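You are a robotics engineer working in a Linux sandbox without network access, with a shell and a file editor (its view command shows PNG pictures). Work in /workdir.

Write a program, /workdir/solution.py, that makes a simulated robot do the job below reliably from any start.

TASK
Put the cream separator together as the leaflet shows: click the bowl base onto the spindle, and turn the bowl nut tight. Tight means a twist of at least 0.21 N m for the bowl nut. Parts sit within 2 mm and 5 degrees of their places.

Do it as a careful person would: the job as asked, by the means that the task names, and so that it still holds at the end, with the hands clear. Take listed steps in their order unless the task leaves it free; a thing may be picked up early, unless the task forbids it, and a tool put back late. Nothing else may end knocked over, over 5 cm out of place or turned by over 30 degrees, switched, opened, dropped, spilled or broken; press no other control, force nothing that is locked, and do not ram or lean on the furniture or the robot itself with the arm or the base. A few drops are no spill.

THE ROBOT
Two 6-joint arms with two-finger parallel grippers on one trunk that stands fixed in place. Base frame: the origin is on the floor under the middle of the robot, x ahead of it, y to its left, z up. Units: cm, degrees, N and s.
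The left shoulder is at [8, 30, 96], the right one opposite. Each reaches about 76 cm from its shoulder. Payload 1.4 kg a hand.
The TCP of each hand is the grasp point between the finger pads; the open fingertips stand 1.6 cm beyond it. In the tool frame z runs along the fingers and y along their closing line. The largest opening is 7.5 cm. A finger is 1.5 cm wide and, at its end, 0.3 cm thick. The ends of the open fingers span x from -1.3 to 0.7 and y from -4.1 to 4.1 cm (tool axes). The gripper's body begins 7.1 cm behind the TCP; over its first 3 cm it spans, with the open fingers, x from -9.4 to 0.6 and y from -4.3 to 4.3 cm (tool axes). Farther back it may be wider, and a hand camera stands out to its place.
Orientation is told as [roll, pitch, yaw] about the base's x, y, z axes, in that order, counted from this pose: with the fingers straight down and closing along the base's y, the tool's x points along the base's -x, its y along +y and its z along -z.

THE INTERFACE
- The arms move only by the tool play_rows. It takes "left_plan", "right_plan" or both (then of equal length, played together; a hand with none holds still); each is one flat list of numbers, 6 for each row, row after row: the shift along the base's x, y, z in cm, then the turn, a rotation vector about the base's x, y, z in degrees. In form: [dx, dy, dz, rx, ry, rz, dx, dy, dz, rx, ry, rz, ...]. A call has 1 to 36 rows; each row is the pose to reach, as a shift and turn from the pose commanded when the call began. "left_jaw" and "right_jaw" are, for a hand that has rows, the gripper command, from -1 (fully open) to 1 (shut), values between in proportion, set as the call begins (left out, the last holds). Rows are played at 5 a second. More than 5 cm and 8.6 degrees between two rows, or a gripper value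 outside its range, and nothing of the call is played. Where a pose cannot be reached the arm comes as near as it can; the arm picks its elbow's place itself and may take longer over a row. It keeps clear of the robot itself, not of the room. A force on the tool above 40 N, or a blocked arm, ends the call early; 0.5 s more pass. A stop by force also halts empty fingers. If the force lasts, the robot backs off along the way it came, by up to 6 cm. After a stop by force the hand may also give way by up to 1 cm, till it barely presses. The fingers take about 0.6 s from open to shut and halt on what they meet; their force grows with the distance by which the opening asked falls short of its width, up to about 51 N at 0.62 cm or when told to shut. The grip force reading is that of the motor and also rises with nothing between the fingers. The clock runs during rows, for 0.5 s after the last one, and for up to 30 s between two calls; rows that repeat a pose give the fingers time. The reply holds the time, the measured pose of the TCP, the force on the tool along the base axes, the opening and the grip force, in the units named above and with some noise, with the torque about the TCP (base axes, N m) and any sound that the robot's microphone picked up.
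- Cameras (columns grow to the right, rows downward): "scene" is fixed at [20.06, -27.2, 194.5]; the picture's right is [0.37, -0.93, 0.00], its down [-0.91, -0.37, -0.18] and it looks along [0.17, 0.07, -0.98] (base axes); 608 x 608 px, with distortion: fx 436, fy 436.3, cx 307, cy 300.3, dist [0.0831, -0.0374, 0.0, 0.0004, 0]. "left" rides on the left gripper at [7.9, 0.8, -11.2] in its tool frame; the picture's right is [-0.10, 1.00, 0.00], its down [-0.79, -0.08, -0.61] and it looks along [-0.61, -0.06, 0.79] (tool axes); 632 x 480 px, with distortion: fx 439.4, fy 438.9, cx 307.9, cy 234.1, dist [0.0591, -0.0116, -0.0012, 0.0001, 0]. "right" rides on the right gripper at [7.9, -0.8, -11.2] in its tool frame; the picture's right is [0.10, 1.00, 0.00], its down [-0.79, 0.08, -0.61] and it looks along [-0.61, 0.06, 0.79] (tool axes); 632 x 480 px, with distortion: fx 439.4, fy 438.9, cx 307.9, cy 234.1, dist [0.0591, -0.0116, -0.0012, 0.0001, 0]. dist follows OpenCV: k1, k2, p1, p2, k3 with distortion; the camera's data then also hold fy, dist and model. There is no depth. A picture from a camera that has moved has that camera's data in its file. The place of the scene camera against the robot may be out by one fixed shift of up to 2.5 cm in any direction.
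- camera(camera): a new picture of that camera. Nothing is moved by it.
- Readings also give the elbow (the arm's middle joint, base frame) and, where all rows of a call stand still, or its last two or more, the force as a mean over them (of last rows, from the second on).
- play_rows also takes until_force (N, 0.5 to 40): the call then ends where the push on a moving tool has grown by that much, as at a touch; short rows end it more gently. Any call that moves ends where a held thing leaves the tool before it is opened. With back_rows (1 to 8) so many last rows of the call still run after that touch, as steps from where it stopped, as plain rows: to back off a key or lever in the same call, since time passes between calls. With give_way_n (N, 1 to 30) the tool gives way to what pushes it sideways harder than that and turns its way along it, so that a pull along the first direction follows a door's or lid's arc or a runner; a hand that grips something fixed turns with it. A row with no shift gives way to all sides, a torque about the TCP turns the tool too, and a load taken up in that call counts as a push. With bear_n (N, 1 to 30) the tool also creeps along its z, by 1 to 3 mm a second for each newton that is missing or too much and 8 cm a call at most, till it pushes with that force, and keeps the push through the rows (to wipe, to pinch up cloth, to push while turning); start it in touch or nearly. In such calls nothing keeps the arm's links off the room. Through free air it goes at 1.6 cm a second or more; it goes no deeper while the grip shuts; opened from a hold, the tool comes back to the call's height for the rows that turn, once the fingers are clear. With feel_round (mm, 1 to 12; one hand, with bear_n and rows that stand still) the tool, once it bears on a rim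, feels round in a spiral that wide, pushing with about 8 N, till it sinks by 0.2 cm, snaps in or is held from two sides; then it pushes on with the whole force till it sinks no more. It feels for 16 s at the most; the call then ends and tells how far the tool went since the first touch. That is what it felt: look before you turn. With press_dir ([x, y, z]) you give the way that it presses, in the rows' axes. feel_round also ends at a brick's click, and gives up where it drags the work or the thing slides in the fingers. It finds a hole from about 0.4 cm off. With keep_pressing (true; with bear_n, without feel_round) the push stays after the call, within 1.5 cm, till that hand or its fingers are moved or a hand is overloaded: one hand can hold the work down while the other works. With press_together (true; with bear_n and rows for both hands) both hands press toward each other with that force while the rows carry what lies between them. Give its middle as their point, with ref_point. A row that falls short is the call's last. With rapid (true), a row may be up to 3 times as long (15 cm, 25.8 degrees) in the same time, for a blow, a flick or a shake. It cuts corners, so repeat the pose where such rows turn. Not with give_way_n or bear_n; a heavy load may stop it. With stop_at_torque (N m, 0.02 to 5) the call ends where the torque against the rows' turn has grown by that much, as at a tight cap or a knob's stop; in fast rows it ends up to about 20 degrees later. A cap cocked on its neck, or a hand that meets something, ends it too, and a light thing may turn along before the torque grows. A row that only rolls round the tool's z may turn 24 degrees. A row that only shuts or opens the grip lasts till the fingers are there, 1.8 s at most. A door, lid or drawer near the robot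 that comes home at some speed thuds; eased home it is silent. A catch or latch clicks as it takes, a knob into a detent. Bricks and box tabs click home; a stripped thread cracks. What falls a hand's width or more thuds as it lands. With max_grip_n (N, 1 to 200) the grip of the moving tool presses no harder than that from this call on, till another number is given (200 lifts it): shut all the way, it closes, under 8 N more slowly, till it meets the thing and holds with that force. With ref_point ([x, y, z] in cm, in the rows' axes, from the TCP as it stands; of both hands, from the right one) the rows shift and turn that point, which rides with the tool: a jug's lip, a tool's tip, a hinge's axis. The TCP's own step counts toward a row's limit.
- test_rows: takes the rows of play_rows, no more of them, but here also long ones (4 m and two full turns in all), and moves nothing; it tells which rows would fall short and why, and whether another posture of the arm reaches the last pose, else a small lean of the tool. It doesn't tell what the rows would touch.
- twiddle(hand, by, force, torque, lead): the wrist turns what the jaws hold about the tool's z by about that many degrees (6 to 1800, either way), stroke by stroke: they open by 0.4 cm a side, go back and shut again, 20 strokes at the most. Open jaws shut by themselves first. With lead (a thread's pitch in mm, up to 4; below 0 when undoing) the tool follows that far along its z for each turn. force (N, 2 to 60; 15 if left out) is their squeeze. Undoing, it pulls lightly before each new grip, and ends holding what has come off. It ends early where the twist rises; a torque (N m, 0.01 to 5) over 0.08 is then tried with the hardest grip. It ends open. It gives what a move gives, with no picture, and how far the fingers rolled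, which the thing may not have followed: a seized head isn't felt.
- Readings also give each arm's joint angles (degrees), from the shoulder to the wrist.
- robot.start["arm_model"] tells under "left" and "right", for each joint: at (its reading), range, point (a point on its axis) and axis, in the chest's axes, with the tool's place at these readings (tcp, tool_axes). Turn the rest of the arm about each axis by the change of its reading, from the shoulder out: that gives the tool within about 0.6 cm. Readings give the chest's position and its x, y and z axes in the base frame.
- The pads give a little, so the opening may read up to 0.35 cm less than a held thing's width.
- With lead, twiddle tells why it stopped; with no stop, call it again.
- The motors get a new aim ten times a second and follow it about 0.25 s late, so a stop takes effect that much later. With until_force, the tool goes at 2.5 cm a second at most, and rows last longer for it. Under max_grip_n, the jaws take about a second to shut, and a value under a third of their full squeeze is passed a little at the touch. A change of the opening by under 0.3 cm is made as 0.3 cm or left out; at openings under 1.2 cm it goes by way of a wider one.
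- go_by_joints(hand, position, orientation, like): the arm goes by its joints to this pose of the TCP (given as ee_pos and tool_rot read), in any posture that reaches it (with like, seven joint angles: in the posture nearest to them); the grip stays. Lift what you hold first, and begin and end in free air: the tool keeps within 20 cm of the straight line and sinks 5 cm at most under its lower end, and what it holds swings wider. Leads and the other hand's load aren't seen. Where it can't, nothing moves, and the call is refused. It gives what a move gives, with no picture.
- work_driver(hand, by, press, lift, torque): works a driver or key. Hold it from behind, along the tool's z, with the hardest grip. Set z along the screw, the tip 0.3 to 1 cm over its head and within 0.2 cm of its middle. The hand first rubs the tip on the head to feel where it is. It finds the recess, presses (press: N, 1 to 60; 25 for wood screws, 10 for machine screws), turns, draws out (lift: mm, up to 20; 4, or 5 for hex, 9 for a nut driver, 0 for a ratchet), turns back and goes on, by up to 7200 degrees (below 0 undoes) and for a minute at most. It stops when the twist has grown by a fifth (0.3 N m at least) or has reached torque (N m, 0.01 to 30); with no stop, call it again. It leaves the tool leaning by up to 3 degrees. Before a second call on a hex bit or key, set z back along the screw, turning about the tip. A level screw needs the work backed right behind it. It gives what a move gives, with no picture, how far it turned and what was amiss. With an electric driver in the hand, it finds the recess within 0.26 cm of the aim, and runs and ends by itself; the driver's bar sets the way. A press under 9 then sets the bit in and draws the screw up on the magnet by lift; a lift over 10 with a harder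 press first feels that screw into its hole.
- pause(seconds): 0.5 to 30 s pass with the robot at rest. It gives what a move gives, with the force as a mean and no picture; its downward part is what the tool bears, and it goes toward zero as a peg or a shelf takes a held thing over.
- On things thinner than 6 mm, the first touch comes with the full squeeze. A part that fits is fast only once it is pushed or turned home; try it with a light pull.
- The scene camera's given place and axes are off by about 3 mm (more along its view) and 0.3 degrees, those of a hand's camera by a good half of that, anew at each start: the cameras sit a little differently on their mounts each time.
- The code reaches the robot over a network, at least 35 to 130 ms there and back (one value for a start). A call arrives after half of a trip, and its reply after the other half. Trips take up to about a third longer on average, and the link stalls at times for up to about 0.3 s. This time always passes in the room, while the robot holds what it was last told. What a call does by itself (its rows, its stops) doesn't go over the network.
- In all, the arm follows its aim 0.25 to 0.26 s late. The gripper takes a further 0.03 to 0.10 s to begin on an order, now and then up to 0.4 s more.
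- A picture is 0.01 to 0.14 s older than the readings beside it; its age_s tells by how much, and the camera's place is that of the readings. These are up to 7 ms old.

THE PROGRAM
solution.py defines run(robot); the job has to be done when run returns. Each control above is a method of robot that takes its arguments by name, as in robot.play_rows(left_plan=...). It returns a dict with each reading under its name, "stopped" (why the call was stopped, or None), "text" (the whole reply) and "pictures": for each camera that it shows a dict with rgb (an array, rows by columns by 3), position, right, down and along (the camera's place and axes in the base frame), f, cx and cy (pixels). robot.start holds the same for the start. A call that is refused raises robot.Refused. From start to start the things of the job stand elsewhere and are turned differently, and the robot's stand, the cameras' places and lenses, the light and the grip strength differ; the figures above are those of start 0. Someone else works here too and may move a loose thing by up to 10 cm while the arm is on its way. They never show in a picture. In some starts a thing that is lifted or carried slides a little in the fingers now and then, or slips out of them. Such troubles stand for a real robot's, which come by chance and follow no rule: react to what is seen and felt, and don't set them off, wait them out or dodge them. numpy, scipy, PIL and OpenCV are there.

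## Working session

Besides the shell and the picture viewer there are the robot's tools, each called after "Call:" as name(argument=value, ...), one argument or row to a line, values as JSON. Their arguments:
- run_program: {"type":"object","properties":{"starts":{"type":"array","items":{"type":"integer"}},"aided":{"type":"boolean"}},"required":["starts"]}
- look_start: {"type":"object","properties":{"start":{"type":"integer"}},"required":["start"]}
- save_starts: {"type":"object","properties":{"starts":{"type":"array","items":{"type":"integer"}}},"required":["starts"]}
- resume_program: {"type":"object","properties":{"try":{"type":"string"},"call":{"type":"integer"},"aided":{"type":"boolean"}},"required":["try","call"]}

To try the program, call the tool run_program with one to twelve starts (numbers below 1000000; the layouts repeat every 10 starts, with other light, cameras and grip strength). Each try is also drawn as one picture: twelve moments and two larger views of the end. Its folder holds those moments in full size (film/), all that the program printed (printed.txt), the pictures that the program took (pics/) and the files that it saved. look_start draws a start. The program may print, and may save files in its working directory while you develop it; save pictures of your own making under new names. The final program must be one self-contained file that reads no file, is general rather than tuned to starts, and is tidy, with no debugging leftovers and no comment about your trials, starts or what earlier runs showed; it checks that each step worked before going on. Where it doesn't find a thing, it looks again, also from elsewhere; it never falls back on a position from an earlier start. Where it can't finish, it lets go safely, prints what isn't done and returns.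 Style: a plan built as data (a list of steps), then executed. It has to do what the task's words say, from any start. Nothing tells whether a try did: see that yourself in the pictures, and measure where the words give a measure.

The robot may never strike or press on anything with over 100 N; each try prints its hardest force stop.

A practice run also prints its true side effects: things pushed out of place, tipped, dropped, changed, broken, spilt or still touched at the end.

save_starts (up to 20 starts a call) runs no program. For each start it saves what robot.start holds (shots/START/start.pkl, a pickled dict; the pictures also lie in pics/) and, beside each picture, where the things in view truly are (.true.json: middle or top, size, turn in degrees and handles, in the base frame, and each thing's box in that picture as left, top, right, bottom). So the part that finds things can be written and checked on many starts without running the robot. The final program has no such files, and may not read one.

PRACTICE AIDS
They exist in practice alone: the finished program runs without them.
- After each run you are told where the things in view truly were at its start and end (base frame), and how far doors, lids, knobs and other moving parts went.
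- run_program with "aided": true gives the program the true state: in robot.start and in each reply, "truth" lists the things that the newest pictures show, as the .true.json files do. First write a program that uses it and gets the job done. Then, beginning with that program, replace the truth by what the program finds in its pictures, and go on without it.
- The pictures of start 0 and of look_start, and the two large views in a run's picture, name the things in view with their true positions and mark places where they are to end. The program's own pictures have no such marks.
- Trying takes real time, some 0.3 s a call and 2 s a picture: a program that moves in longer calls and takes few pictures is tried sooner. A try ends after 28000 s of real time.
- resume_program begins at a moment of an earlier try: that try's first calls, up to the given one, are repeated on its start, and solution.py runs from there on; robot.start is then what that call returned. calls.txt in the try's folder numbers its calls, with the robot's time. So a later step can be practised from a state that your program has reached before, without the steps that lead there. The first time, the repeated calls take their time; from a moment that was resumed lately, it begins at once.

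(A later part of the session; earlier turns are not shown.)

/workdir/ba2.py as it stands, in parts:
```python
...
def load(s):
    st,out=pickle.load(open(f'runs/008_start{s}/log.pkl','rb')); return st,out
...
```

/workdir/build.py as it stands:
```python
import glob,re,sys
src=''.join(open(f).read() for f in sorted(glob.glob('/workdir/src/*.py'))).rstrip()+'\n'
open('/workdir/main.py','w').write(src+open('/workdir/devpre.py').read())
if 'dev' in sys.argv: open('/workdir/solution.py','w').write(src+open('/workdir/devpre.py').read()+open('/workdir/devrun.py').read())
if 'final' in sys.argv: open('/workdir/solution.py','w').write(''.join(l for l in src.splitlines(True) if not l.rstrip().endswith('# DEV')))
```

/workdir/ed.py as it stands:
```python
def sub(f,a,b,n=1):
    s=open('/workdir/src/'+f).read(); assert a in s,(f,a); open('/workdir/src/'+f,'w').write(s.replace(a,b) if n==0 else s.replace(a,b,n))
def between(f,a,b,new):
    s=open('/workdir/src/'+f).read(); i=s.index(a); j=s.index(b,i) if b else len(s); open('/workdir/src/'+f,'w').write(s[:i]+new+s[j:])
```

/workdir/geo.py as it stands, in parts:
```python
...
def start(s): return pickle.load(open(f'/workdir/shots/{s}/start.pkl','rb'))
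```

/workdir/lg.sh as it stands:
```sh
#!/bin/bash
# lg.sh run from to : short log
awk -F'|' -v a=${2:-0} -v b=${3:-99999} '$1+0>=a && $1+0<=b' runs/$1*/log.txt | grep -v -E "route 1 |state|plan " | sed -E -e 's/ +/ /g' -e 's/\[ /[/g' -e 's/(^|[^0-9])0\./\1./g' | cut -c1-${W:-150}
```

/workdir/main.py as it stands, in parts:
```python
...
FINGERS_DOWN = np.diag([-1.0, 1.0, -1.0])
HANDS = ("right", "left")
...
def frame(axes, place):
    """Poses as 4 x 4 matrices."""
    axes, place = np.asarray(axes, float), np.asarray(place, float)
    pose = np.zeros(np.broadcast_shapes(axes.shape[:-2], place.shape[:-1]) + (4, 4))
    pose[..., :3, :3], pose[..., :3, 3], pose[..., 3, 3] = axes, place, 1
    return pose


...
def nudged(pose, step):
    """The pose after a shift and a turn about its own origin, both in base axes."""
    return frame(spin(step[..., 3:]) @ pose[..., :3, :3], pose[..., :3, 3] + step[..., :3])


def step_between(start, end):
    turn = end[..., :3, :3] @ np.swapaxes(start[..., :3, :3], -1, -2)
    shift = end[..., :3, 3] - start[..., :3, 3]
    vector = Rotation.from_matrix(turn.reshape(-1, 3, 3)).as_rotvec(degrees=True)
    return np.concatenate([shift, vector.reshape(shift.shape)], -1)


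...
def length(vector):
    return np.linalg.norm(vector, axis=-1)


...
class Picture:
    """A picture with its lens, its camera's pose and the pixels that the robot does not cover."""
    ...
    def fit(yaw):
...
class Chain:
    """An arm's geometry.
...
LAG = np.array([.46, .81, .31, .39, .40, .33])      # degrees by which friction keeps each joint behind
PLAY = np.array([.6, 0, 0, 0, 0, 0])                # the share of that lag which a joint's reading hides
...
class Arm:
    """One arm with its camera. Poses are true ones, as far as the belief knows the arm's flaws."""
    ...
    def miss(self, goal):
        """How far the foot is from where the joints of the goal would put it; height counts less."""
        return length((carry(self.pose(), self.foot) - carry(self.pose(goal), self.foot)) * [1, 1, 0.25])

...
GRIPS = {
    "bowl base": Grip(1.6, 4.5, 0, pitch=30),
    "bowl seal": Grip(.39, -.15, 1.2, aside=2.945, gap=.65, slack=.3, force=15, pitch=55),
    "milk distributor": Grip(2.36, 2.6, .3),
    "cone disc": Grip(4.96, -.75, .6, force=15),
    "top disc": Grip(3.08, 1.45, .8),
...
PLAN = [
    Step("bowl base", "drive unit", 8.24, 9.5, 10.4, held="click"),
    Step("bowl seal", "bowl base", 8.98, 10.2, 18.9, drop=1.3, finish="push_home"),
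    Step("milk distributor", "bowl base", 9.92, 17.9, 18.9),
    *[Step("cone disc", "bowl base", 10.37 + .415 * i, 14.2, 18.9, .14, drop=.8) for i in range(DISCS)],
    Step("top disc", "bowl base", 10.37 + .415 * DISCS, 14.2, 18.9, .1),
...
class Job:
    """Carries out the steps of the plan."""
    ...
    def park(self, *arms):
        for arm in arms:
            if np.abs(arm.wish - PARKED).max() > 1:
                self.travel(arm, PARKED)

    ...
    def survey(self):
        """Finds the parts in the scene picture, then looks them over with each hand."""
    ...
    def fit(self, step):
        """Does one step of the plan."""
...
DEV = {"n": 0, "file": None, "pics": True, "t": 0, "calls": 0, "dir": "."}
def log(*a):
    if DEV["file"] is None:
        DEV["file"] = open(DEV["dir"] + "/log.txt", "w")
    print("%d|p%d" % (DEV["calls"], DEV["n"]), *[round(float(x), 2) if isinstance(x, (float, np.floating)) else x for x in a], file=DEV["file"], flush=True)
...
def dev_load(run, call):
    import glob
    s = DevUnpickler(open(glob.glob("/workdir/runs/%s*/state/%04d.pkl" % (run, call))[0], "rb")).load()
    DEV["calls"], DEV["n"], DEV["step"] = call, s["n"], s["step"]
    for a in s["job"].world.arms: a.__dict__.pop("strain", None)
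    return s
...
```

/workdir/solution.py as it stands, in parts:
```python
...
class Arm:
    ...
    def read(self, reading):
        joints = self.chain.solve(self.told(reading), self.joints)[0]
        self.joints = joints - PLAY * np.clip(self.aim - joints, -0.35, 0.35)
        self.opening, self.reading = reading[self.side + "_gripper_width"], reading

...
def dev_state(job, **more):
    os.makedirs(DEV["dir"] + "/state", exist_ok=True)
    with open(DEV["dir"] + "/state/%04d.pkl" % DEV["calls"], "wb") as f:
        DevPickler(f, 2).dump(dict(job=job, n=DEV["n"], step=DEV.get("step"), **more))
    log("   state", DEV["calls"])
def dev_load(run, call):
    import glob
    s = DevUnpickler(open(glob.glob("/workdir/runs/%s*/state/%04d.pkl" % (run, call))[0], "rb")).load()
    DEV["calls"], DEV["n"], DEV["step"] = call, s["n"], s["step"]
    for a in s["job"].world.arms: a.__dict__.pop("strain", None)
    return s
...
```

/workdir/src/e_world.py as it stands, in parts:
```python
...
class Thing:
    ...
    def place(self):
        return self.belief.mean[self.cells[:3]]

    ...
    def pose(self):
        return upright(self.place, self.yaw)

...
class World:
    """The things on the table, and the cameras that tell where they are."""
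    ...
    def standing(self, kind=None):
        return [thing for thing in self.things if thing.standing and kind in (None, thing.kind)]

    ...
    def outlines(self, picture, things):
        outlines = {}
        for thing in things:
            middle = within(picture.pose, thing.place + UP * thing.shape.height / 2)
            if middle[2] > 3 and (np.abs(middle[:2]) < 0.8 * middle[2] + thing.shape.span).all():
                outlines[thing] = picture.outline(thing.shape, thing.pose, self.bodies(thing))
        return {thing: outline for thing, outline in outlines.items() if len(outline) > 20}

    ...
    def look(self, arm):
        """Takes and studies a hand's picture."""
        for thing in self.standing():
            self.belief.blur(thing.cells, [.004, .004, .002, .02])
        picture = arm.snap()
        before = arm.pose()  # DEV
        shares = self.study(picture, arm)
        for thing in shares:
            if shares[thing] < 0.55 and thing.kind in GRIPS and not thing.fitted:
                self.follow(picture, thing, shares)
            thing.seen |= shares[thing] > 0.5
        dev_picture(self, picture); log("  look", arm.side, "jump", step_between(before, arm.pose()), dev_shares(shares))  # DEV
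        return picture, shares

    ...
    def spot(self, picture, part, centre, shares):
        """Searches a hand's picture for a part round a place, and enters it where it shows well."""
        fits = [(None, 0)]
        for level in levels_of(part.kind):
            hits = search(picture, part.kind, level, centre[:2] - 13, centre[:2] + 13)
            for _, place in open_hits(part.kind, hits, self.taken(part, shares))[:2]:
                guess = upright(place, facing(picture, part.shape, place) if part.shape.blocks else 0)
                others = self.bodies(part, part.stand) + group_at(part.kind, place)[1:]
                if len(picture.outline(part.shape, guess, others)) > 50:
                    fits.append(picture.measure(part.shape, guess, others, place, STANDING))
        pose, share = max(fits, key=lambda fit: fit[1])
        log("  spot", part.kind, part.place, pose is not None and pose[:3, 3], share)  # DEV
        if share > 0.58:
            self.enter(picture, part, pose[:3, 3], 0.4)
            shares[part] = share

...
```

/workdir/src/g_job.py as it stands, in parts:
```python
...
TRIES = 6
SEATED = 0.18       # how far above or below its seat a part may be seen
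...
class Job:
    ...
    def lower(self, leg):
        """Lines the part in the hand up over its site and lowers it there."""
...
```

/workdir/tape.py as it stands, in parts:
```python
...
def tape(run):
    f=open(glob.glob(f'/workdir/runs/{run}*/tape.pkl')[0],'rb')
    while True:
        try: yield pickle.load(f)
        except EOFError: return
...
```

```bash
cd /workdir; cat > /tmp/e4.py <<'EOF'
import sys; sys.path.insert(0,'/workdir')
from ed import *
sub('e_world.py','thing.seen |= shares[thing] > 0.5','thing.seen |= shares[thing] > 0.45')
sub('e_world.py','''        if share > 0.58:
''','''        if share > 0.58 or share > 0.42 and length(pose[:3, 3] - part.place) < 1:
''')
EOF
python3 /tmp/e4.py; python3 build.py dev
cat > mock.py <<'EOF'
import pickle,time,sys,copy,os
import main
from main import *
main.LAG[:]=0; main.PLAY[:]=0
DEV['pics']=False; main.dev_picture=lambda *a:None; main.dev_state=lambda *a,**k:None
class Refused(Exception): pass
class Mock:
    Refused=Refused
    def __init__(s,st,scene):
        s.start=st; s.scene=scene; s.r=dict(st); s.t=0; s.job=None
        s.ch={h:Chain(st,h) for h in HANDS}; s.q={h:s.ch[h].home for h in HANDS}
        s.cmd={h:frame(Rotation.from_euler("xyz",st[h+"_tool_rot"],degrees=True).as_matrix()@FINGERS_DOWN,st[h+"_ee_pos"]) for h in HANDS}
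    def play_rows(s,**k):
        DEV['calls']+=1
        h='left' if 'left_plan' in k else 'right'; rows=np.array(k[h+'_plan']).reshape(-1,6)
        assert len(rows)<=36
        P=nudged(s.cmd[h],rows); d=step_between(np.concatenate([s.cmd[h][None],P[:-1]]),P)
        if length(d[:,:3]).max()>5 or length(d[:,3:]).max()>8.6: raise Refused('row %s'%d.round(1))
        s.cmd[h]=P[-1]; s.t+=len(rows)/5+.7
        r=s.r=dict(s.r); r['text']='heard: snap'; r['stopped']=None
        r[h+'_ee_pos']=P[-1][:3,3].tolist(); r[h+'_tool_rot']=Rotation.from_matrix(P[-1][:3,:3]@FINGERS_DOWN).as_euler('xyz',degrees=True).tolist()
        if h+'_jaw' in k: r[h+'_gripper_width']=max((1-k[h+'_jaw'])/2*7.5, GRIPS[DEV['kind']].width if k[h+'_jaw']==1 else 0)
        if 'stop_at_torque' in k:
            nut=s.job.world.standing('bowl nut')
            if nut:
                s.job.world.belief.mean[nut[0].cells[2]]=max(nut[0].place[2]-.3,90.7); r[h+'_torque']=[0,0,.4*(nut[0].place[2]<90.75)]
        return r
    def camera(s,camera):
        DEV['calls']+=1; s.t+=1
        return {'pictures':{camera:s.scene if camera=='scene' else s.start['pictures'][camera]}}
def study(self,picture,camera,trust=1,rough=True): return {t:.8 for t in self.outlines(picture,self.standing())}
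World.study=study; Arm.find_fingers=lambda *a:None
Picture.measure=lambda self,shape,guess,*a:(guess,.8)
def spot(self,picture,part,centre,shares): part.standing=True; shares[part]=.8
World.spot=spot
_let=Job.let_go
def let_go(self,leg):
    part=leg.arm.load; _let(self,leg)
    if part.kind=='cone disc': self.world.belief.mean[part.cells[2]]=leg.site.place[2]
    if part.kind=='bowl seal': self.world.belief.mean[part.cells[2]]=leg.site.place[2]+.6
Job.let_go=let_go
_ins=Job.inspect
def inspect(self,arm,part,site):
    _ins(self,arm,part,site)
    if part.kind=='bowl seal' and part.miss[2]>.3: part.miss[3]=8
Job.inspect=inspect
for s in map(int,sys.argv[1:]):
    os.makedirs(f'v/m{s}',exist_ok=True); DEV.update(dir=f'v/m{s}',file=None,calls=0)
    st,out=pickle.load(open(f'runs/010_start{s}/log.pkl','rb'))
    R=Mock(st,out[0][2]['pictures']['scene']); job=R.job=Job(R); t0=time.time()
    tr={x['name']:np.array(x['centre']) for x in out[0][2]['truth']}
    _so=share_out
    def so(wanted,hits):
        G=_so(wanted,hits); off=np.append(np.median([tr[k][:2]-pl[:2] for k,pl in G if k in tr and k not in('cone disc','skim spout','cream spout','drive unit')],0),0)
        job.world.belief.mean[job.world.scene.cells[:3]]=off; so.off=off
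        return G
    main.share_out=so
    _en=World.enter
    def study0(self,picture,camera,trust=1,rough=True):
        if not rough:
            for t in self.things: self.belief.mean[t.cells[:3]]+=so.off
        return study(self,picture,camera)
    World.study=study0
    job.survey()
    for step in PLAN:
        DEV['kind']=step.kind
        try: job.fit(step)
        except Trouble as e: print(s,'FAILED',step.kind,e)
    job.park(*job.world.arms)
    print(s,'cpu',round(time.time()-t0),'sim',round(R.t),'calls',DEV['calls'],flush=True)
EOF
export OMP_NUM_THREADS=1; (timeout 560 python3 mock.py 20 > v/m0.txt 2>&1 &) ; timeout 560 python3 mock.py 23 > v/m1.txt 2>&1; sleep 20; tail -n 20 v/m0.txt v/m1.txt
```

```text
==> v/m0.txt <==
20 cpu 56 sim 960 calls 431

==> v/m1.txt <==
23 cpu 61 sim 1145 calls 482
```

```bash
cd /workdir; export OMP_NUM_THREADS=1; (timeout 560 python3 mock.py 21 32 24 25 > v/m0.txt 2>&1 &) ; timeout 560 python3 mock.py 26 27 28 29 > v/m1.txt 2>&1; sleep 25; tail -n 20 v/m0.txt v/m1.txt; for s in 20 21 32 23 24 25 26 27 28 29; do echo -n "$s: "; grep -E "LEG|DRAW|TROUBLE" v/m$s/log.txt | awk '/LEG/{printf "%s%s%s ", substr($3,1,2) substr($4,1,2), substr($5,1,1), $6; next} {printf "[%s] ", $0}'; grep " route " v/m$s/log.txt | awk '$4>0.3{printf "lack%s ", $4}'; echo; done
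```

```text
==> v/m0.txt <==
21 cpu 78 sim 1165 calls 490
32 cpu 80 sim 1159 calls 479
24 cpu 57 sim 1098 calls 456
25 cpu 78 sim 1107 calls 469

==> v/m1.txt <==
26 cpu 78 sim 1175 calls 490
27 cpu 82 sim 1216 calls 508
28 cpu 59 sim 1107 calls 460
29 cpu 79 sim 1238 calls 519
20: bobar30 boser55 midir25 codir25 codir30 codir35 codir35 codir35 codir40 codir35 todir35 bohor40 bonur40 bogur40 skspr40 crspr40 flchr40 miflr40 mitar35 tastr65 
21: bobar30 boser55 midir35 codir45 codir45 codir40 codir40 codir45 codir45 codil40 codir40 todir40 bohor40 bonur40 bogur40 skspr45 skspr40 crspr45 flchr40 miflr35 mital40 mitar40 tastr55 lack0.32 lack0.46 
32: bobar30 boser55 midir40 codir45 codir45 codir45 codir40 codir40 codir40 codil55 todir40 bohor40 bonur40 bogur40 skspl40 skspr35 crspr40 flchr40 miflr35 mital40 mitar40 tastr50 lack0.32 
23: bobar30 boser55 midir40 codir45 codir45 codir40 codir40 codir45 codir50 codil40 codir40 todir40 bohor40 bonur40 bogur40 skspr45 [362|p0 DRAW [ 76.97 -27.28  74.  ] [-7.96 -0.84  0.  ] right 50] crspr40 flchr40 miflr35 mital40 mitar40 tastr55 lack0.32 
24: bobar30 boser55 midir35 codir45 codir45 codir45 codir40 codir40 codir40 codil55 todir40 bohor40 bonur40 bogur40 skspr50 crspr45 flchr40 miflr35 mital40 mitar40 tastr50 lack0.32 
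25: bobar30 boser55 midir40 codir45 codir45 codir40 codir40 codir40 codir40 codir45 todir40 bohor40 bonur40 bogur40 skspr40 [346|p0 DRAW [ 76.21 -21.7   74.  ] [-7.52 -2.74  0.  ] right 50] crspr45 flchr40 miflr35 mital40 mitar40 tastr55 lack0.32 
26: bobar30 boser55 midir35 codir45 codir45 codir40 codir40 codir40 codir45 codil55 todir40 bohor40 bonur40 bogur40 skspl40 skspr35 [370|p0 DRAW [ 76.61 -23.56  74.  ] [-7.96 -0.84  0.  ] right 45] crspr40 flchr40 miflr35 mital40 mitar40 tastr50 lack0.32 
27: bobar30 boser55 midir40 codir45 codir45 codir40 codir40 codil40 codir40 codir55 codil40 codir40 todir40 bohor40 bonur40 bogur40 skspr45 skspr40 crspr45 flchr40 miflr35 mital40 mitar40 tastr50 lack0.32 
28: bobar30 boser55 midir40 codir45 codir45 codir40 codir40 codir50 codir50 codil55 todir40 bohor40 bonur40 bogur40 skspr45 crspr45 flchr40 miflr35 mital40 mitar40 tastr55 lack0.32 
29: bobar30 boser55 midir40 codir45 codir45 codir40 codir40 codil40 codir40 codir55 codil40 codir40 todir40 bohor40 bonur40 bogur40 skspr45 skspr40 [399|p0 DRAW [ 79.88 -24.71  74.  ] [-8. -0.  0.] right 55] crspr45 flchr40 miflr35 mital40 mitar40 tastr50 lack0.31 lack0.47 
```

```bash
cd /workdir
rm -rf src_bak2; cp -r src src_bak2; sed -n '/def tighten/,/# The steps/p' src/g_job.py
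cat > devrun.py <<'EOF'
class DevRobot:
    def __init__(self, robot):
        self.r, self.start, self.Refused = robot, robot.start, robot.Refused
        self.tape = open("tape.pkl", "wb")
    def __getattr__(self, name):
        def call(**kw):
            DEV["calls"] += 1
            r = getattr(self.r, name)(**kw)
            DEV["t"] = r.get("time_s", DEV["t"])
            if r.get("stopped"): log("   STOPPED", r["stopped"])
            heard = [l for l in r["text"].splitlines() if any(w in l.lower() for w in ("sound", "heard", "click", "thud", "crack"))]
            if heard: log("   HEARD", heard)
            pickle.dump((DEV["calls"], name, kw, r), self.tape); self.tape.flush()
            return r
        return call
def run(robot):
    resumed = robot.start.get("time_s", 0) > 1
    robot = DEV["robot"] = DevRobot(robot); t = time.time()
    cfg = {}; exec(open("/workdir/cfg.py").read(), globals(), cfg)
    globals().update(cfg.get("SET", {}))
    try:
        first = 0
        if resumed:
            s = dev_load(*cfg["RESUME"]); job, first = s["job"], s["step"]
            if "resume" in cfg:
                first = cfg["resume"](robot, job, s)
        else:
            job = Job(robot); job.survey()
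        for i, step in list(enumerate(PLAN))[first:cfg.get("LAST", 99)]:
            DEV["step"] = i; dev_state(job); job.fit(step)
        if cfg.get("LAST", 99) > 20:
            job.park(*job.world.arms); dev_state(job); print("all done")
    except Exception:
        log(traceback.format_exc()); print(traceback.format_exc()[-200:])
    print("real", round(time.time() - t), "cpu", round(time.process_time()), "calls", DEV["calls"], "pics", DEV["n"])
EOF
cat > cfg.py <<'EOF'
SET=dict(SEATED=0.6, TRIES=3)
EOF
python3 build.py dev; python3 -c "import ast;ast.parse(open('solution.py').read())"
```

```text
    def tighten(self, nut, seat):
        """Turns the nut down stroke by stroke. The fingers slip on it like a clutch, and grip harder till it is tight."""
        world, grip = self.world, GRIPS[nut.kind]
        height = nut.place[2] - seat.place[2]
        arm, tool = self.reach_for(nut, seat, grip, height)
        azimuth, pitch, force = arm.azimuth(seat.place), 180 - tilt_of(tool), 8

        def stroke(swings):
            return np.array([grip.tool(seat.place + height * UP, azimuth + swing, pitch) for swing in swings])

        swings = np.linspace(-50, 50, 17)
        joints, reached = arm.reaches(stroke(swings))
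        swings = swings[reached & (clearance(arm.body_spheres(joints), world.bodies()) > 1)]
        for count in range(60):
            dev_state(self)  # DEV
            arm.jaws(grip.opening(grip.slack))
            arm.sweep(stroke(swings[swings > wrap(bearing(arm.pose()[:, 2]) - azimuth) - 5]))
            arm.jaws(0, force, 6)
            try:
                arm.sweep(stroke(swings[::-1]), 3, stop_at_torque=TIGHT)
                twist = arm.twist(seat.place)
            except Stopped as stop:
                twist = TIGHT if "torque" in str(stop) else 0
            log("  stroke", count, force, "swing", wrap(bearing(arm.pose()[:, 2]) - azimuth), "twist", twist, arm.twist(seat.place), arm.reading[arm.side + "_torque"], arm.opening, arm.reading[arm.side + "_gripper_force"], "lag", arm.aim - arm.joints)  # DEV
            if count % 3 == 2 or twist > 0.16 or height < 0.2:
                world.belief.blur(nut.cells[2:3], 0.15)
                self.look(arm)
                sunk, height = height - (nut.place[2] - seat.place[2]), nut.place[2] - seat.place[2]
                log("  nut", height, sunk)  # DEV
                if twist >= TIGHT:
                    break
                if sunk < 0.02:
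                    force = min(1.25 * force, 40)
        arm.jaws(grip.opening(grip.slack))
        arm.slide(raised(arm.pose(), grip.headroom(nut)))
        if twist < TIGHT or height > SEATED:
            raise Trouble("the bowl nut does not come tight")

    # The steps
```

Call:
run_program(
  starts=[50,51,52,53,55,56,57,59],
)

```text
start 50: the program ran to its end; ended at 2632 s after 1032 calls; force stops 0; side effects: none; picture: runs/023_start50/film.png
truly, at the start (base frame, cm): bowl seal middle [31.9, -59.2, 76.2], turned -75.0 degrees; milk distributor middle [33.1, -32.4, 76.7], turned -112.0 degrees; cone disc middle [32.5, 1.7, 76.7], turned -95.0 degrees; cone disc middle [31.7, -6.5, 76.7], turned -95.0 degrees; cone disc middle [30.9, -14.6, 76.7], turned -95.0 degrees; cone disc middle [30.1, -22.8, 76.7], turned -95.0 degrees; cone disc middle [40.6, 0.9, 76.7], turned -95.0 degrees; cone disc middle [39.8, -7.2, 76.7], turned -95.0 degrees; cone disc middle [39.1, -15.4, 76.7], turned -95.0 degrees; top disc middle [38.3, -23.6, 77.6], turned -95.0 degrees; bowl hood middle [30.6, -68.6, 77.6], turned -89.0 degrees; bowl guard middle [44.2, -48.3, 76.7], turned -95.0 degrees; skim spout middle [54.8, -14.8, 75.2], turned 73.0 degrees; cream spout middle [68.1, -42.8, 75.2], turned -79.0 degrees; float chamber middle [47.7, -61.7, 76.2], turned -92.0 degrees; milk float middle [53.1, -74.6, 75.0], turned -54.0 degrees
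truly, at the end (base frame, cm): milk distributor middle [48.5, -33.0, 86.6], turned -103.0 degrees; cone disc middle [48.4, -33.0, 87.0], turned -130.0 degrees; cone disc middle [48.4, -33.0, 85.8], turned -125.0 degrees; cone disc middle [48.5, -33.0, 85.4], turned -118.0 degrees; cone disc middle [48.5, -33.0, 85.0], turned -113.0 degrees; cone disc middle [48.4, -33.0, 87.4], turned -132.0 degrees; cone disc middle [48.4, -33.0, 86.6], turned -100.0 degrees; cone disc middle [48.4, -33.0, 86.2], turned -96.0 degrees; top disc middle [48.4, -33.0, 88.6], turned -102.0 degrees; bowl hood middle [48.5, -33.1, 87.1], turned -34.0 degrees; bowl guard middle [44.2, -48.3, 76.7], turned -95.0 degrees; skim spout middle [54.8, -14.8, 75.2], turned 73.0 degrees; cream spout middle [68.1, -42.8, 75.2], turned -79.0 degrees; float chamber middle [47.7, -61.7, 76.2], turned -92.0 degrees; milk float middle [53.1, -74.6, 75.0], turned -54.0 degrees; milk tank middle [55.8, 6.5, 77.3], turned -109.0 degrees
Trying again, as the bowl nut is not to be seen where it was put.
Trying again, as the bowl nut does not come tight.
~~~~~~~~~~~~~~~~~~~~~~^^^^^^^^^^^^^^^^^^^^^^^^^^
  File "solution.py", line 1882, in tighten
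    raise Trouble("the bowl nut does not come tight")
<run_path>.Trouble: the bowl nut does not come tight

real 11146 cpu 186 calls 1032 pics 237

start 51: the program ran to its end; ended at 904 s after 356 calls; force stops 0; side effects: none; picture: runs/023_start51/film.png
truly, at the start (base frame, cm): bowl seal middle [42.1, -37.8, 76.2], turned -77.0 degrees; milk distributor middle [40.1, -20.8, 76.7], turned -85.0 degrees; cone disc middle [43.0, 26.0, 76.7], turned -90.0 degrees; cone disc middle [43.0, 17.8, 76.7], turned -90.0 degrees; cone disc middle [43.1, 9.6, 76.7], turned -90.0 degrees; cone disc middle [43.2, 1.4, 76.7], turned -90.0 degrees; cone disc middle [51.2, 26.1, 76.7], turned -90.0 degrees; cone disc middle [51.2, 17.9, 76.7], turned -90.0 degrees; cone disc middle [51.3, 9.7, 76.7], turned -90.0 degrees; top disc middle [51.4, 1.5, 77.6], turned -90.0 degrees; bowl hood middle [40.1, -48.2, 77.6], turned -91.0 degrees; bowl guard middle [54.6, -28.4, 76.7], turned -85.0 degrees; skim spout middle [66.7, 3.8, 75.2], turned 60.0 degrees; cream spout middle [74.5, -29.0, 75.2], turned -62.0 degrees; float chamber middle [54.6, -41.7, 76.2], turned -90.0 degrees; milk float middle [60.0, -54.9, 75.0], turned -101.0 degrees
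truly, at the end (base frame, cm): bowl seal middle [58.4, -13.1, 83.2], turned -21.0 degrees; milk distributor middle [58.4, -13.0, 86.6], turned -74.0 degrees; cone disc middle [58.5, -13.0, 87.0], turned -128.0 degrees; cone disc middle [43.5, 1.3, 76.8], turned -126.0 degrees; top disc middle [51.2, 1.4, 77.6], turned -89.0 degrees; bowl hood middle [40.1, -48.2, 77.6], turned -91.0 degrees; bowl guard middle [54.6, -28.4, 76.7], turned -85.0 degrees; skim spout middle [66.7, 3.8, 75.2], turned 60.0 degrees; cream spout middle [74.5, -29.0, 75.2], turned -62.0 degrees; float chamber middle [54.6, -41.7, 76.2], turned -90.0 degrees; milk float middle [60.0, -54.9, 75.0], turned -101.0 degrees; milk tank middle [68.5, 23.8, 77.3], turned -95.0 degrees; tank stopper middle [74.0, -44.0, 78.7], turned -75.0 degrees; bowl base middle [58.5, -13.0, 87.1], turned -71.0 degrees; bowl nut middle [48.6, -59.9, 74.6], turned -86.0 degrees; drying board middle [47.0, 13.6, 75.7], turned -89.0 degrees
truly, parts that move: separator crank turns from 0 (shut) to 360 (open) degrees: 0 at the start, 0 to 0 on the way, 0 at the end
Trying again, as the cone disc is not where it was.
Trying again, as the cone disc is not where it was.
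Trying again, as the cone disc is not where it was.
Trying again, as the cone disc is not to be seen standing on the table.
^^^^^^
  File "solution.py", line 1662, in find
    raise Trouble(f"the {part.kind} is not to be seen standing on the table")
<run_path>.Trouble: the cone disc is not to be seen standing on the table

real 1024 cpu 139 calls 356 pics 112

start 52: the program ran to its end; ended at 1560 s after 630 calls; force stops 0; side effects: sep skim is still touched; picture: runs/023_start52/film.png
truly, at the start (base frame, cm): bowl seal middle [43.5, -38.0, 76.2], turned -90.0 degrees; milk distributor middle [48.2, -12.0, 76.7], turned -88.0 degrees; cone disc middle [42.5, 23.4, 76.7], turned -89.0 degrees; cone disc middle [42.7, 15.2, 76.7], turned -89.0 degrees; cone disc middle [42.9, 7.0, 76.7], turned -89.0 degrees; cone disc middle [43.1, -1.2, 76.7], turned -89.0 degrees; cone disc middle [50.7, 23.6, 76.7], turned -89.0 degrees; cone disc middle [50.9, 15.4, 76.7], turned -89.0 degrees; cone disc middle [51.1, 7.2, 76.7], turned -89.0 degrees; top disc middle [51.3, -1.0, 77.6], turned -89.0 degrees; bowl hood middle [43.2, -48.2, 77.6], turned -121.0 degrees; bowl guard middle [54.4, -28.1, 76.7], turned -98.0 degrees; skim spout middle [67.4, 6.5, 75.2], turned 73.0 degrees; cream spout middle [70.6, -29.3, 75.2], turned -73.0 degrees; float chamber middle [57.5, -41.5, 76.2], turned -90.0 degrees; milk float middle [54.0, -57.5, 75.0], turned -101.0 degrees
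truly, at the end (base frame, cm): bowl hood middle [58.5, -13.0, 87.1], turned -73.0 degrees; bowl guard middle [58.5, -12.9, 84.5], turned -88.0 degrees; skim spout middle [29.5, 10.0, 82.2], turned 86.0 degrees; cream spout middle [70.6, -29.3, 75.2], turned -73.0 degrees; float chamber middle [57.5, -41.5, 76.2], turned -90.0 degrees; milk float middle [54.0, -57.5, 75.0], turned -101.0 degrees; milk tank middle [63.9, 25.9, 77.3], turned -95.0 degrees; tank stopper middle [69.1, -44.4, 78.7], turned -92.0 degrees; bowl base middle [58.5, -13.0, 87.1], turned -82.0 degrees; bowl nut middle [58.5, -13.0, 91.3], turned -41.0 degrees; drying board middle [46.6, 11.0, 75.7], turned -89.0 degrees; seal rest middle [43.5, -38.0, 75.0], turned -90.0 degrees
 67, in call
           ~~~~~~~~~~~~^^
Refused: it found no way there; nothing moved

real 3639 cpu 160 calls 630 pics 153

start 53: the program ran to its end; ended at 1965 s after 829 calls; force stops 0; side effects: none; picture: runs/023_start53/film.png
truly, at the start (base frame, cm): bowl seal middle [41.2, -36.4, 76.2], turned -77.0 degrees; milk distributor middle [46.1, -11.9, 76.7], turned -81.0 degrees; cone disc middle [40.9, 28.4, 76.7], turned -90.0 degrees; cone disc middle [40.9, 20.2, 76.7], turned -90.0 degrees; cone disc middle [41.0, 12.0, 76.7], turned -90.0 degrees; cone disc middle [41.0, 3.8, 76.7], turned -90.0 degrees; cone disc middle [49.1, 28.5, 76.7], turned -90.0 degrees; cone disc middle [49.1, 20.3, 76.7], turned -90.0 degrees; cone disc middle [49.2, 12.1, 76.7], turned -90.0 degrees; top disc middle [49.2, 3.9, 77.6], turned -90.0 degrees; bowl hood middle [40.8, -47.1, 77.6], turned -99.0 degrees; bowl guard middle [54.1, -27.2, 76.7], turned -87.0 degrees; skim spout middle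 [65.3, 5.7, 75.2], turned 74.0 degrees; cream spout middle [76.4, -29.5, 75.2], turned -112.0 degrees; float chamber middle [57.5, -42.1, 76.2], turned -83.0 degrees; milk float middle [47.4, -55.4, 75.0], turned -90.0 degrees
truly, at the end (base frame, cm): bowl guard middle [58.6, -13.0, 84.5], turned -76.0 degrees; skim spout middle [57.3, -10.6, 88.0], turned 120.0 degrees; cream spout middle [57.6, -14.7, 90.0], turned -120.0 degrees; float chamber middle [58.7, -13.0, 93.0], turned -53.0 degrees; milk float middle [58.8, -13.0, 93.8], turned -41.0 degrees; milk tank middle [43.2, -10.6, 77.3], turned -133.0 degrees; tank stopper middle [70.5, -53.9, 78.7], turned -75.0 degrees; drying board middle [44.9, 16.0, 75.7], turned -90.0 degrees; seal rest middle [41.2, -36.4, 75.0], turned -77.0 degrees; separator crank middle [68.9, -13.0, 76.6], turned to 0.0 degrees (shut 0.0, open 360.0)
truly, parts that move: separator crank turns from 0 (shut) to 360 (open) degrees: 0 at the start, 0 to 0 on the way, 0 at the end
Trying again, as the cone disc does not sit in its place.
Trying again, as the cone disc does not sit in its place.
Trying again, as the milk tank does not go down to its place.
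Trying again, as the milk tank does not go down to its place.
 self.look(arm, part)
    ~~~~~~~~~^^^^^^^^^^^
  File "solution.py", line 1673, in look
    raise Trouble(f"the {part.kind} is not where it was")
<run_path>.Trouble: the milk tank is not where it was

real 3926 cpu 201 calls 829 pics 211

start 55: the program ran to its end; ended at 2942 s after 1159 calls; force stops 0; side effects: sep stopper is still touched; picture: runs/023_start55/film.png
truly, at the start (base frame, cm): bowl seal middle [42.3, -37.2, 76.2], turned -93.0 degrees; milk distributor middle [43.1, -19.2, 76.7], turned -88.0 degrees; cone disc middle [40.8, 22.4, 76.7], turned -92.0 degrees; cone disc middle [40.6, 14.2, 76.7], turned -92.0 degrees; cone disc middle [40.4, 6.0, 76.7], turned -92.0 degrees; cone disc middle [40.2, -2.2, 76.7], turned -92.0 degrees; cone disc middle [49.0, 22.2, 76.7], turned -92.0 degrees; cone disc middle [48.8, 14.0, 76.7], turned -92.0 degrees; cone disc middle [48.6, 5.8, 76.7], turned -92.0 degrees; top disc middle [48.4, -2.4, 77.6], turned -92.0 degrees; bowl hood middle [44.0, -48.4, 77.6], turned -99.0 degrees; bowl guard middle [54.9, -26.8, 76.7], turned -112.0 degrees; skim spout middle [63.4, 6.8, 75.2], turned 77.0 degrees; cream spout middle [77.2, -23.6, 75.2], turned -67.0 degrees; float chamber middle [57.0, -42.5, 76.2], turned -94.0 degrees; milk float middle [62.4, -57.4, 75.0], turned -57.0 degrees
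truly, at the end (base frame, cm): bowl guard middle [58.5, -12.9, 84.5], turned -104.0 degrees; skim spout middle [57.3, -10.6, 88.0], turned 119.0 degrees; cream spout middle [57.6, -14.7, 90.0], turned -119.0 degrees; float chamber middle [58.7, -12.8, 93.0], turned -63.0 degrees; milk float middle [58.8, -12.9, 93.8], turned -7.0 degrees; milk tank middle [36.6, -24.5, 77.3], turned -157.0 degrees; tank stopper middle [14.0, -51.2, 103.2], turned -175.0 degrees; cream separator leaflet middle [85.8, 23.7, 87.3], turned -85.0 degrees; drying board middle [44.4, 9.8, 75.7], turned -91.0 degrees; seal rest middle [41.6, -37.7, 75.0], turned -84.0 degrees
truly, parts that move: separator crank turns from 0 (shut) to 360 (open) degrees: 0 at the start, 0 to 0 on the way, 0 at the end
Trying again, as the bowl nut does not come tight.
Trying again, as the tank stopper does not go down to its place.
Trying again, as the tank stopper is not to be seen standing on the table.
^^^
  File "solution.py", line 1662, in find
    raise Trouble(f"the {part.kind} is not to be seen standing on the table")
<run_path>.Trouble: the tank stopper is not to be seen standing on the table

real 7587 cpu 268 calls 1159 pics 282

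start 56: the program ran to its end; ended at 2770 s after 1185 calls; force stops 0; side effects: sep stopper is still touched; picture: runs/023_start56/film.png
truly, at the start (base frame, cm): bowl seal middle [43.8, -38.2, 76.2], turned -95.0 degrees; milk distributor middle [39.9, -19.4, 76.7], turned -84.0 degrees; cone disc middle [43.7, 26.1, 76.7], turned -96.0 degrees; cone disc middle [42.9, 17.9, 76.7], turned -96.0 degrees; cone disc middle [42.1, 9.8, 76.7], turned -96.0 degrees; cone disc middle [41.3, 1.6, 76.7], turned -96.0 degrees; cone disc middle [51.9, 25.2, 76.7], turned -96.0 degrees; cone disc middle [51.0, 17.1, 76.7], turned -96.0 degrees; cone disc middle [50.2, 8.9, 76.7], turned -96.0 degrees; top disc middle [49.4, 0.8, 77.6], turned -96.0 degrees; bowl hood middle [42.3, -48.4, 77.6], turned -112.0 degrees; bowl guard middle [56.0, -28.0, 76.7], turned -94.0 degrees; skim spout middle [64.9, 4.5, 75.2], turned 70.0 degrees; cream spout middle [76.1, -25.2, 75.2], turned -109.0 degrees; float chamber middle [57.7, -43.0, 76.2], turned -90.0 degrees; milk float middle [55.0, -54.6, 75.0], turned -114.0 degrees
truly, at the end (base frame, cm): bowl guard middle [58.4, -13.0, 84.5], turned -82.0 degrees; skim spout middle [57.0, -10.7, 88.0], turned 124.0 degrees; cream spout middle [57.8, -14.8, 90.0], turned -114.0 degrees; float chamber middle [58.7, -12.9, 93.0], turned -58.0 degrees; milk float middle [59.0, -13.0, 93.8], turned -62.0 degrees; milk tank middle [66.2, -42.5, 78.4], turned 159.0 degrees; tank stopper middle [14.3, -53.8, 101.8], turned -155.0 degrees; drying board middle [46.4, 13.3, 75.7], turned -96.0 degrees; cream separator leaflet middle [89.4, 9.0, 87.3], turned -96.0 degrees; seal rest middle [43.8, -38.2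, 75.0], turned -95.0 degrees
truly, parts that move: separator crank turns from 0 (shut) to 360 (open) degrees: 0 at the start, 0 to 0 on the way, 0 at the end
Trying again, as a pose was out of reach.
Trying again, as the bowl hood does not go down to its place.
Trying again, as the bowl nut is not where it was.
Trying again, as the cream spout does not go down to its place.
Trying again, as the cream spout is not where it was.
Trying again, as the tank stopper does not go down to its place.
Trying again, as the tank stopper is not to be seen standing on the table.
^^^
  File "solution.py", line 1662, in find
    raise Trouble(f"the {part.kind} is not to be seen standing on the table")
<run_path>.Trouble: the tank stopper is not to be seen standing on the table

real 5666 cpu 334 calls 1185 pics 309

start 57: the program ran to its end; ended at 2445 s after 997 calls; force stops 0; side effects: none; picture: runs/023_start57/film.png
truly, at the start (base frame, cm): bowl seal middle [44.7, -38.9, 76.2], turned -80.0 degrees; milk distributor middle [48.7, -18.2, 76.7], turned -85.0 degrees; cone disc middle [42.4, 31.0, 76.7], turned -89.0 degrees; cone disc middle [42.6, 22.8, 76.7], turned -89.0 degrees; cone disc middle [42.7, 14.6, 76.7], turned -89.0 degrees; cone disc middle [42.9, 6.4, 76.7], turned -89.0 degrees; cone disc middle [50.6, 31.2, 76.7], turned -89.0 degrees; cone disc middle [50.8, 23.0, 76.7], turned -89.0 degrees; cone disc middle [50.9, 14.8, 76.7], turned -89.0 degrees; top disc middle [51.1, 6.6, 77.6], turned -89.0 degrees; bowl hood middle [45.0, -49.4, 77.6], turned -84.0 degrees; bowl guard middle [56.1, -29.3, 76.7], turned -91.0 degrees; skim spout middle [67.2, 3.1, 75.2], turned 40.0 degrees; cream spout middle [73.5, -30.5,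 75.2], turned -73.0 degrees; float chamber middle [57.5, -42.9, 76.2], turned -91.0 degrees; milk float middle [55.8, -53.4, 75.0], turned -88.0 degrees
truly, at the end (base frame, cm): bowl guard middle [58.5, -13.0, 84.5], turned -82.0 degrees; skim spout middle [57.3, -10.5, 88.0], turned 119.0 degrees; cream spout middle [57.6, -14.7, 90.0], turned -120.0 degrees; float chamber middle [58.6, -12.9, 93.0], turned -60.0 degrees; milk float middle [58.8, -12.8, 93.8], turned -37.0 degrees; milk tank middle [60.0, -48.6, 77.3], turned -5.0 degrees; tank stopper middle [58.2, -49.1, 76.4], turned 180.0 degrees; drying board middle [46.5, 18.7, 75.7], turned -89.0 degrees; cream separator leaflet middle [90.7, 18.0, 87.3], turned -84.0 degrees
truly, parts that move: separator crank turns from 0 (shut) to 360 (open) degrees: 0 at the start, 0 to 0 on the way, 0 at the end
Trying again, as the tank stopper does not go down to its place.
Trying again, as the tank stopper is not where it was.
^^^
  File "solution.py", line 1662, in find
    raise Trouble(f"the {part.kind} is not to be seen standing on the table")
<run_path>.Trouble: the tank stopper is not to be seen standing on the table

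real 5931 cpu 259 calls 997 pics 247

start 59: the program ran to its end; ended at 1721 s after 674 calls; force stops 0; side effects: none; picture: runs/023_start59/film.png
truly, at the start (base frame, cm): bowl seal middle [41.0, -37.4, 76.2], turned -93.0 degrees; milk distributor middle [45.8, -6.9, 76.7], turned -84.0 degrees; cone disc middle [42.3, 31.1, 76.7], turned -88.0 degrees; cone disc middle [42.6, 22.9, 76.7], turned -88.0 degrees; cone disc middle [43.0, 14.7, 76.7], turned -88.0 degrees; cone disc middle [43.3, 6.5, 76.7], turned -88.0 degrees; cone disc middle [50.5, 31.4, 76.7], turned -88.0 degrees; cone disc middle [50.8, 23.2, 76.7], turned -88.0 degrees; cone disc middle [51.2, 15.1, 76.7], turned -88.0 degrees; top disc middle [51.5, 6.9, 77.6], turned -88.0 degrees; bowl hood middle [40.8, -47.0, 77.6], turned -90.0 degrees; bowl guard middle [55.7, -28.9, 76.7], turned -93.0 degrees; skim spout middle [67.1, 2.9, 75.2], turned 41.0 degrees; cream spout middle [79.1, -26.3, 75.2], turned -117.0 degrees; float chamber middle [62.9, -42.2, 76.2], turned -86.0 degrees; milk float middle [64.3, -55.9, 75.0], turned -54.0 degrees
truly, at the end (base frame, cm): bowl hood middle [58.5, -13.0, 87.1], turned -41.0 degrees; bowl guard middle [58.5, -12.9, 84.5], turned -83.0 degrees; skim spout middle [56.7, -10.9, 88.0], turned 132.0 degrees; cream spout middle [76.3, -26.5, 75.2], turned -118.0 degrees; float chamber middle [62.9, -42.2, 76.2], turned -86.0 degrees; milk float middle [64.3, -55.9, 75.0], turned -54.0 degrees; milk tank middle [66.3, 25.8, 77.3], turned -104.0 degrees; tank stopper middle [52.1, -45.5, 78.7], turned -84.0 degrees; bowl base middle [58.5, -13.0, 87.1], turned -53.0 degrees; bowl nut middle [58.5, -13.0, 91.3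], turned -33.0 degrees; separator crank middle [68.9, -13.0, 76.6], turned to 0.0 degrees (shut 0.0, open 360.0); stopper holder middle [52.1, -45.5, 75.5], turned -84.0 degrees; dairy bowl middle [95.0, -46.0, 76.8], turned -90.0 degrees; seal rest middle [41.0, -37.4, 75.0], turned -93.0 degrees; cream separator leaflet middle [91.6, 13.2, 87.3], turned -80.0 degrees; skim milk jug middle [96.0, -64.8, 81.0], turned -60.0 degrees
truly, parts that move: separator crank turns from 0 (shut) to 360 (open) degrees: 0 at the start, 0 to 0 on the way, 0 at the end
Trying again, as the skim spout is not where it was.
Trying again, as the cream spout is not where it was.
Trying again, as the cream spout is not where it was.
elf.look(arm, part)
    ~~~~~~~~~^^^^^^^^^^^
  File "solution.py", line 1673, in look
    raise Trouble(f"the {part.kind} is not where it was")
<run_path>.Trouble: the cream spout is not where it was

real 3566 cpu 208 calls 674 pics 169
```

```bash
cd /workdir
for s in 50 51 52 53 55 56 57 59; do echo "== $s"; W=130 ./lg.sh 023_start$s | grep -E "TROUBLE|STOPPED|SHORT|HEARD|DRAW" | grep -v "heard: snap"; done
```

```text
== 50
369|p100 HEARD ['heard: thud']
376|p103 TROUBLE the bowl nut is not to be seen where it was put
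723|p175 TROUBLE the bowl nut does not come tight
1032|p237 TROUBLE the bowl nut does not come tight
== 51
215|p66 TROUBLE the cone disc is not where it was
227|p69 TROUBLE the cone disc is not where it was
285|p84 TROUBLE the cone disc is not where it was
320|p98 TROUBLE the cone disc is not to be seen standing on the table
356|p112 TROUBLE the cone disc is not to be seen standing on the table
== 52
573|p139 STOPPED stopped in row 13 (right hand): the held thing left the tool; the commanded pose is now the measured one
578|p140 STOPPED stopped in row 20 (right hand): the torque grew by the amount asked; the commanded pose is now the measured one
629|p153 SHORT ["left hand out of reach, approached as far as the arm can: row 26 (row 26: the arm would meet the robot's body; sh
== 53
248|p71 TROUBLE the cone disc does not sit in its place
268|p77 TROUBLE the cone disc does not sit in its place
599|p149 DRAW [77.39 -28.24 73.99] [-7.99 .32 . ] right 50
758|p192 TROUBLE the milk tank does not go down to its place
815|p208 TROUBLE the milk tank does not go down to its place
829|p211 TROUBLE the milk tank is not where it was
== 55
145|p37 STOPPED stopped in row 17 (left hand): the arm was blocked (hand on something outside); the commanded pose is now the meas
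504|p122 STOPPED stopped in row 20 (right hand): the held thing left the tool; the commanded pose is now the measured one
509|p123 STOPPED stopped in row 14 (right hand): the held thing left the tool; the commanded pose is now the measured one
544|p130 STOPPED stopped in row 13 (right hand): the held thing left the tool; the commanded pose is now the measured one
559|p133 STOPPED stopped in row 13 (right hand): the held thing left the tool; the commanded pose is now the measured one
574|p136 STOPPED stopped in row 12 (right hand): the held thing left the tool; the commanded pose is now the measured one
584|p138 STOPPED stopped in row 15 (right hand): the held thing left the tool; the commanded pose is now the measured one
614|p144 STOPPED stopped in row 14 (right hand): the held thing left the tool; the commanded pose is now the measured one
624|p146 STOPPED stopped in row 13 (right hand): the held thing left the tool; the commanded pose is now the measured one
682|p158 TROUBLE the bowl nut does not come tight
819|p191 DRAW [76.07 -22.33 74.02] [-7.79 -1.83 . ] right 45
1044|p246 TROUBLE the tank stopper does not go down to its place
1122|p267 TROUBLE the tank stopper is not to be seen standing on the table
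1159|p282 TROUBLE the tank stopper is not to be seen standing on the table
== 56
242|p68 SHORT ["right hand out of reach, approached as far as the arm can: row 18 (row 18: the arm would meet the robot's body; sh
243|p68 TROUBLE a pose was out of reach
379|p109 TROUBLE the bowl hood does not go down to its place
425|p122 TROUBLE the bowl nut is not where it was
739|p182 DRAW [77.37 -22.6 73.98] [-7.9 -1.26 . ] right 50
838|p208 TROUBLE the cream spout does not go down to its place
851|p211 TROUBLE the cream spout is not where it was
1081|p275 TROUBLE the tank stopper does not go down to its place
1150|p294 TROUBLE the tank stopper is not to be seen standing on the table
1185|p309 TROUBLE the tank stopper is not to be seen standing on the table
== 57
524|p126 STOPPED stopped in row 20 (right hand): the held thing left the tool; the commanded pose is now the measured one
912|p223 TROUBLE the tank stopper does not go down to its place
962|p232 TROUBLE the tank stopper is not where it was
997|p247 TROUBLE the tank stopper is not to be seen standing on the table
== 59
509|p127 STOPPED stopped in row 15 (right hand): the held thing left the tool; the commanded pose is now the measured one
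569|p141 TROUBLE the skim spout is not where it was
626|p155 DRAW [79.62 -24.31 74.02] [-7.99 -.44 . ] right 55
647|p160 DRAW [77.48 -24.37 74. ] [-7.99 -.29 . ] right 50
651|p161 TROUBLE the cream spout is not where it was
654|p163 DRAW [76.91 -24.46 74. ] [-7.99 -.31 . ] right 45
666|p166 TROUBLE the cream spout is not where it was
669|p168 DRAW [77.38 -24.44 74.01] [-8. -.28 . ] right 50
674|p169 TROUBLE the cream spout is not where it was
```

```bash
cd /workdir; for s in 52 53 55 56 57 59 50; do echo "== $s"; W=250 ./lg.sh 023_start$s | grep -E " stroke | nut -?[.0-9]" | sed -E 's/lag.*//; s/^[0-9]+\|p[0-9]+ //' | awk '/^stroke/{printf "\n%s f%s sw%d tw%s/%s o%s g%s", $2,$3,$5,$7,$8,$(NF-1),$NF} /^nut/{printf " h%s",$2}' > /tmp/o.txt; wc -l /tmp/o.txt | cut -d' ' -f1; tail -n 6 /tmp/o.txt; echo; done
```

```text
== 52
37
31 f40 sw-50 tw.04/.04 o3.04 g34.1 h.02
32 f40 sw-49 tw.03/.03 o3.04 g34.2 h.03
33 f40 sw-49 tw.1/.1 o3.04 g35.4 h.02
34 f40 sw-49 tw.23/.23 o3.02 g32.1 h.01
35 f40 sw-15 tw0/.02 o.0 g34.2 h.02
36 f40 sw-48 tw.38/.16 o3.04 g33.7 h.02
== 53
30
24 f15.62 sw-49 tw.19/.19 o3.11 g16.7 h.01
25 f19.53 sw-49 tw.17/.17 o3.04 g16.4 h.03
26 f24.41 sw-50 tw.21/.21 o3.11 g25.5 h.01
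27 f24.41 sw-49 tw.13/.13 o3.11 g23.6 h.02
28 f30.52 sw-49 tw.29/.29 o3.11 g28.4 h.01
29 f38.15 sw-49 tw.4/.4 o3.04 g32.4 h.01
== 55
73
7 f38.15 sw-48 tw.31/.31 o3.1 g31.0 h-.01
8 f40 sw-49 tw.29/.29 o3.1 g31.7 h.0
9 f40 sw-49 tw.33/.33 o3.1 g30.1 h-.01
10 f40 sw-49 tw.33/.33 o3.07 g31.2 h-.01
11 f40 sw-49 tw.26/.26 o3.07 g30.3 h.01
12 f40 sw-49 tw.45/.45 o3.07 g29.5 h-.02
== 56
36
30 f40 sw-49 tw.27/.27 o3.1 g36.7 h.03
31 f40 sw-49 tw.32/.32 o3.08 g36.3 h.0
32 f40 sw-49 tw.32/.32 o3.1 g36.9 h.01
33 f40 sw-49 tw.34/.34 o3.1 g38.2 h.02
34 f40 sw-49 tw.25/.25 o3.08 g37.4 h.03
35 f40 sw-49 tw.46/.46 o3.1 g39.4 h.02
== 57
50
44 f40 sw-49 tw.05/.05 o3.08 g31.9 h.05
45 f40 sw-50 tw.09/.09 o3.1 g34.1 h.04
46 f40 sw-50 tw.12/.12 o3.1 g34.3 h.04
47 f40 sw-49 tw.25/.25 o3.1 g33.8 h.03
48 f40 sw-49 tw.38/.38 o3.04 g32.0 h.03
49 f40 sw-49 tw.48/.48 o3.04 g32.4 h.02
== 59
30
24 f12.5 sw-50 tw.03/.03 o3.15 g11.2 h.03
25 f15.62 sw-25 tw0/-.05 o1.2 g2.4 h.03
26 f19.53 sw-49 tw.24/.24 o3.12 g19.5 h.02
27 f24.41 sw-49 tw.24/.24 o3.12 g22.7 h.03
28 f30.52 sw-49 tw.36/.36 o3.1 g28.8 h.03
29 f38.15 sw-49 tw.49/.49 o3.1 g36.6 h.02
== 50
120
54 f40 sw-50 tw.04/.04 o3.01 g37.6 h.06
55 f40 sw-50 tw.08/.08 o3.09 g37.4 h.04
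56 f40 sw-50 tw-.0/-.0 o3.06 g38.2 h.02
57 f40 sw-50 tw.06/.06 o3.02 g38.2 h.03
58 f40 sw-49 tw.03/.03 o3.09 g39.8 h.04
59 f40 sw-50 tw.03/.03 o3.06 g37.5 h.04
```

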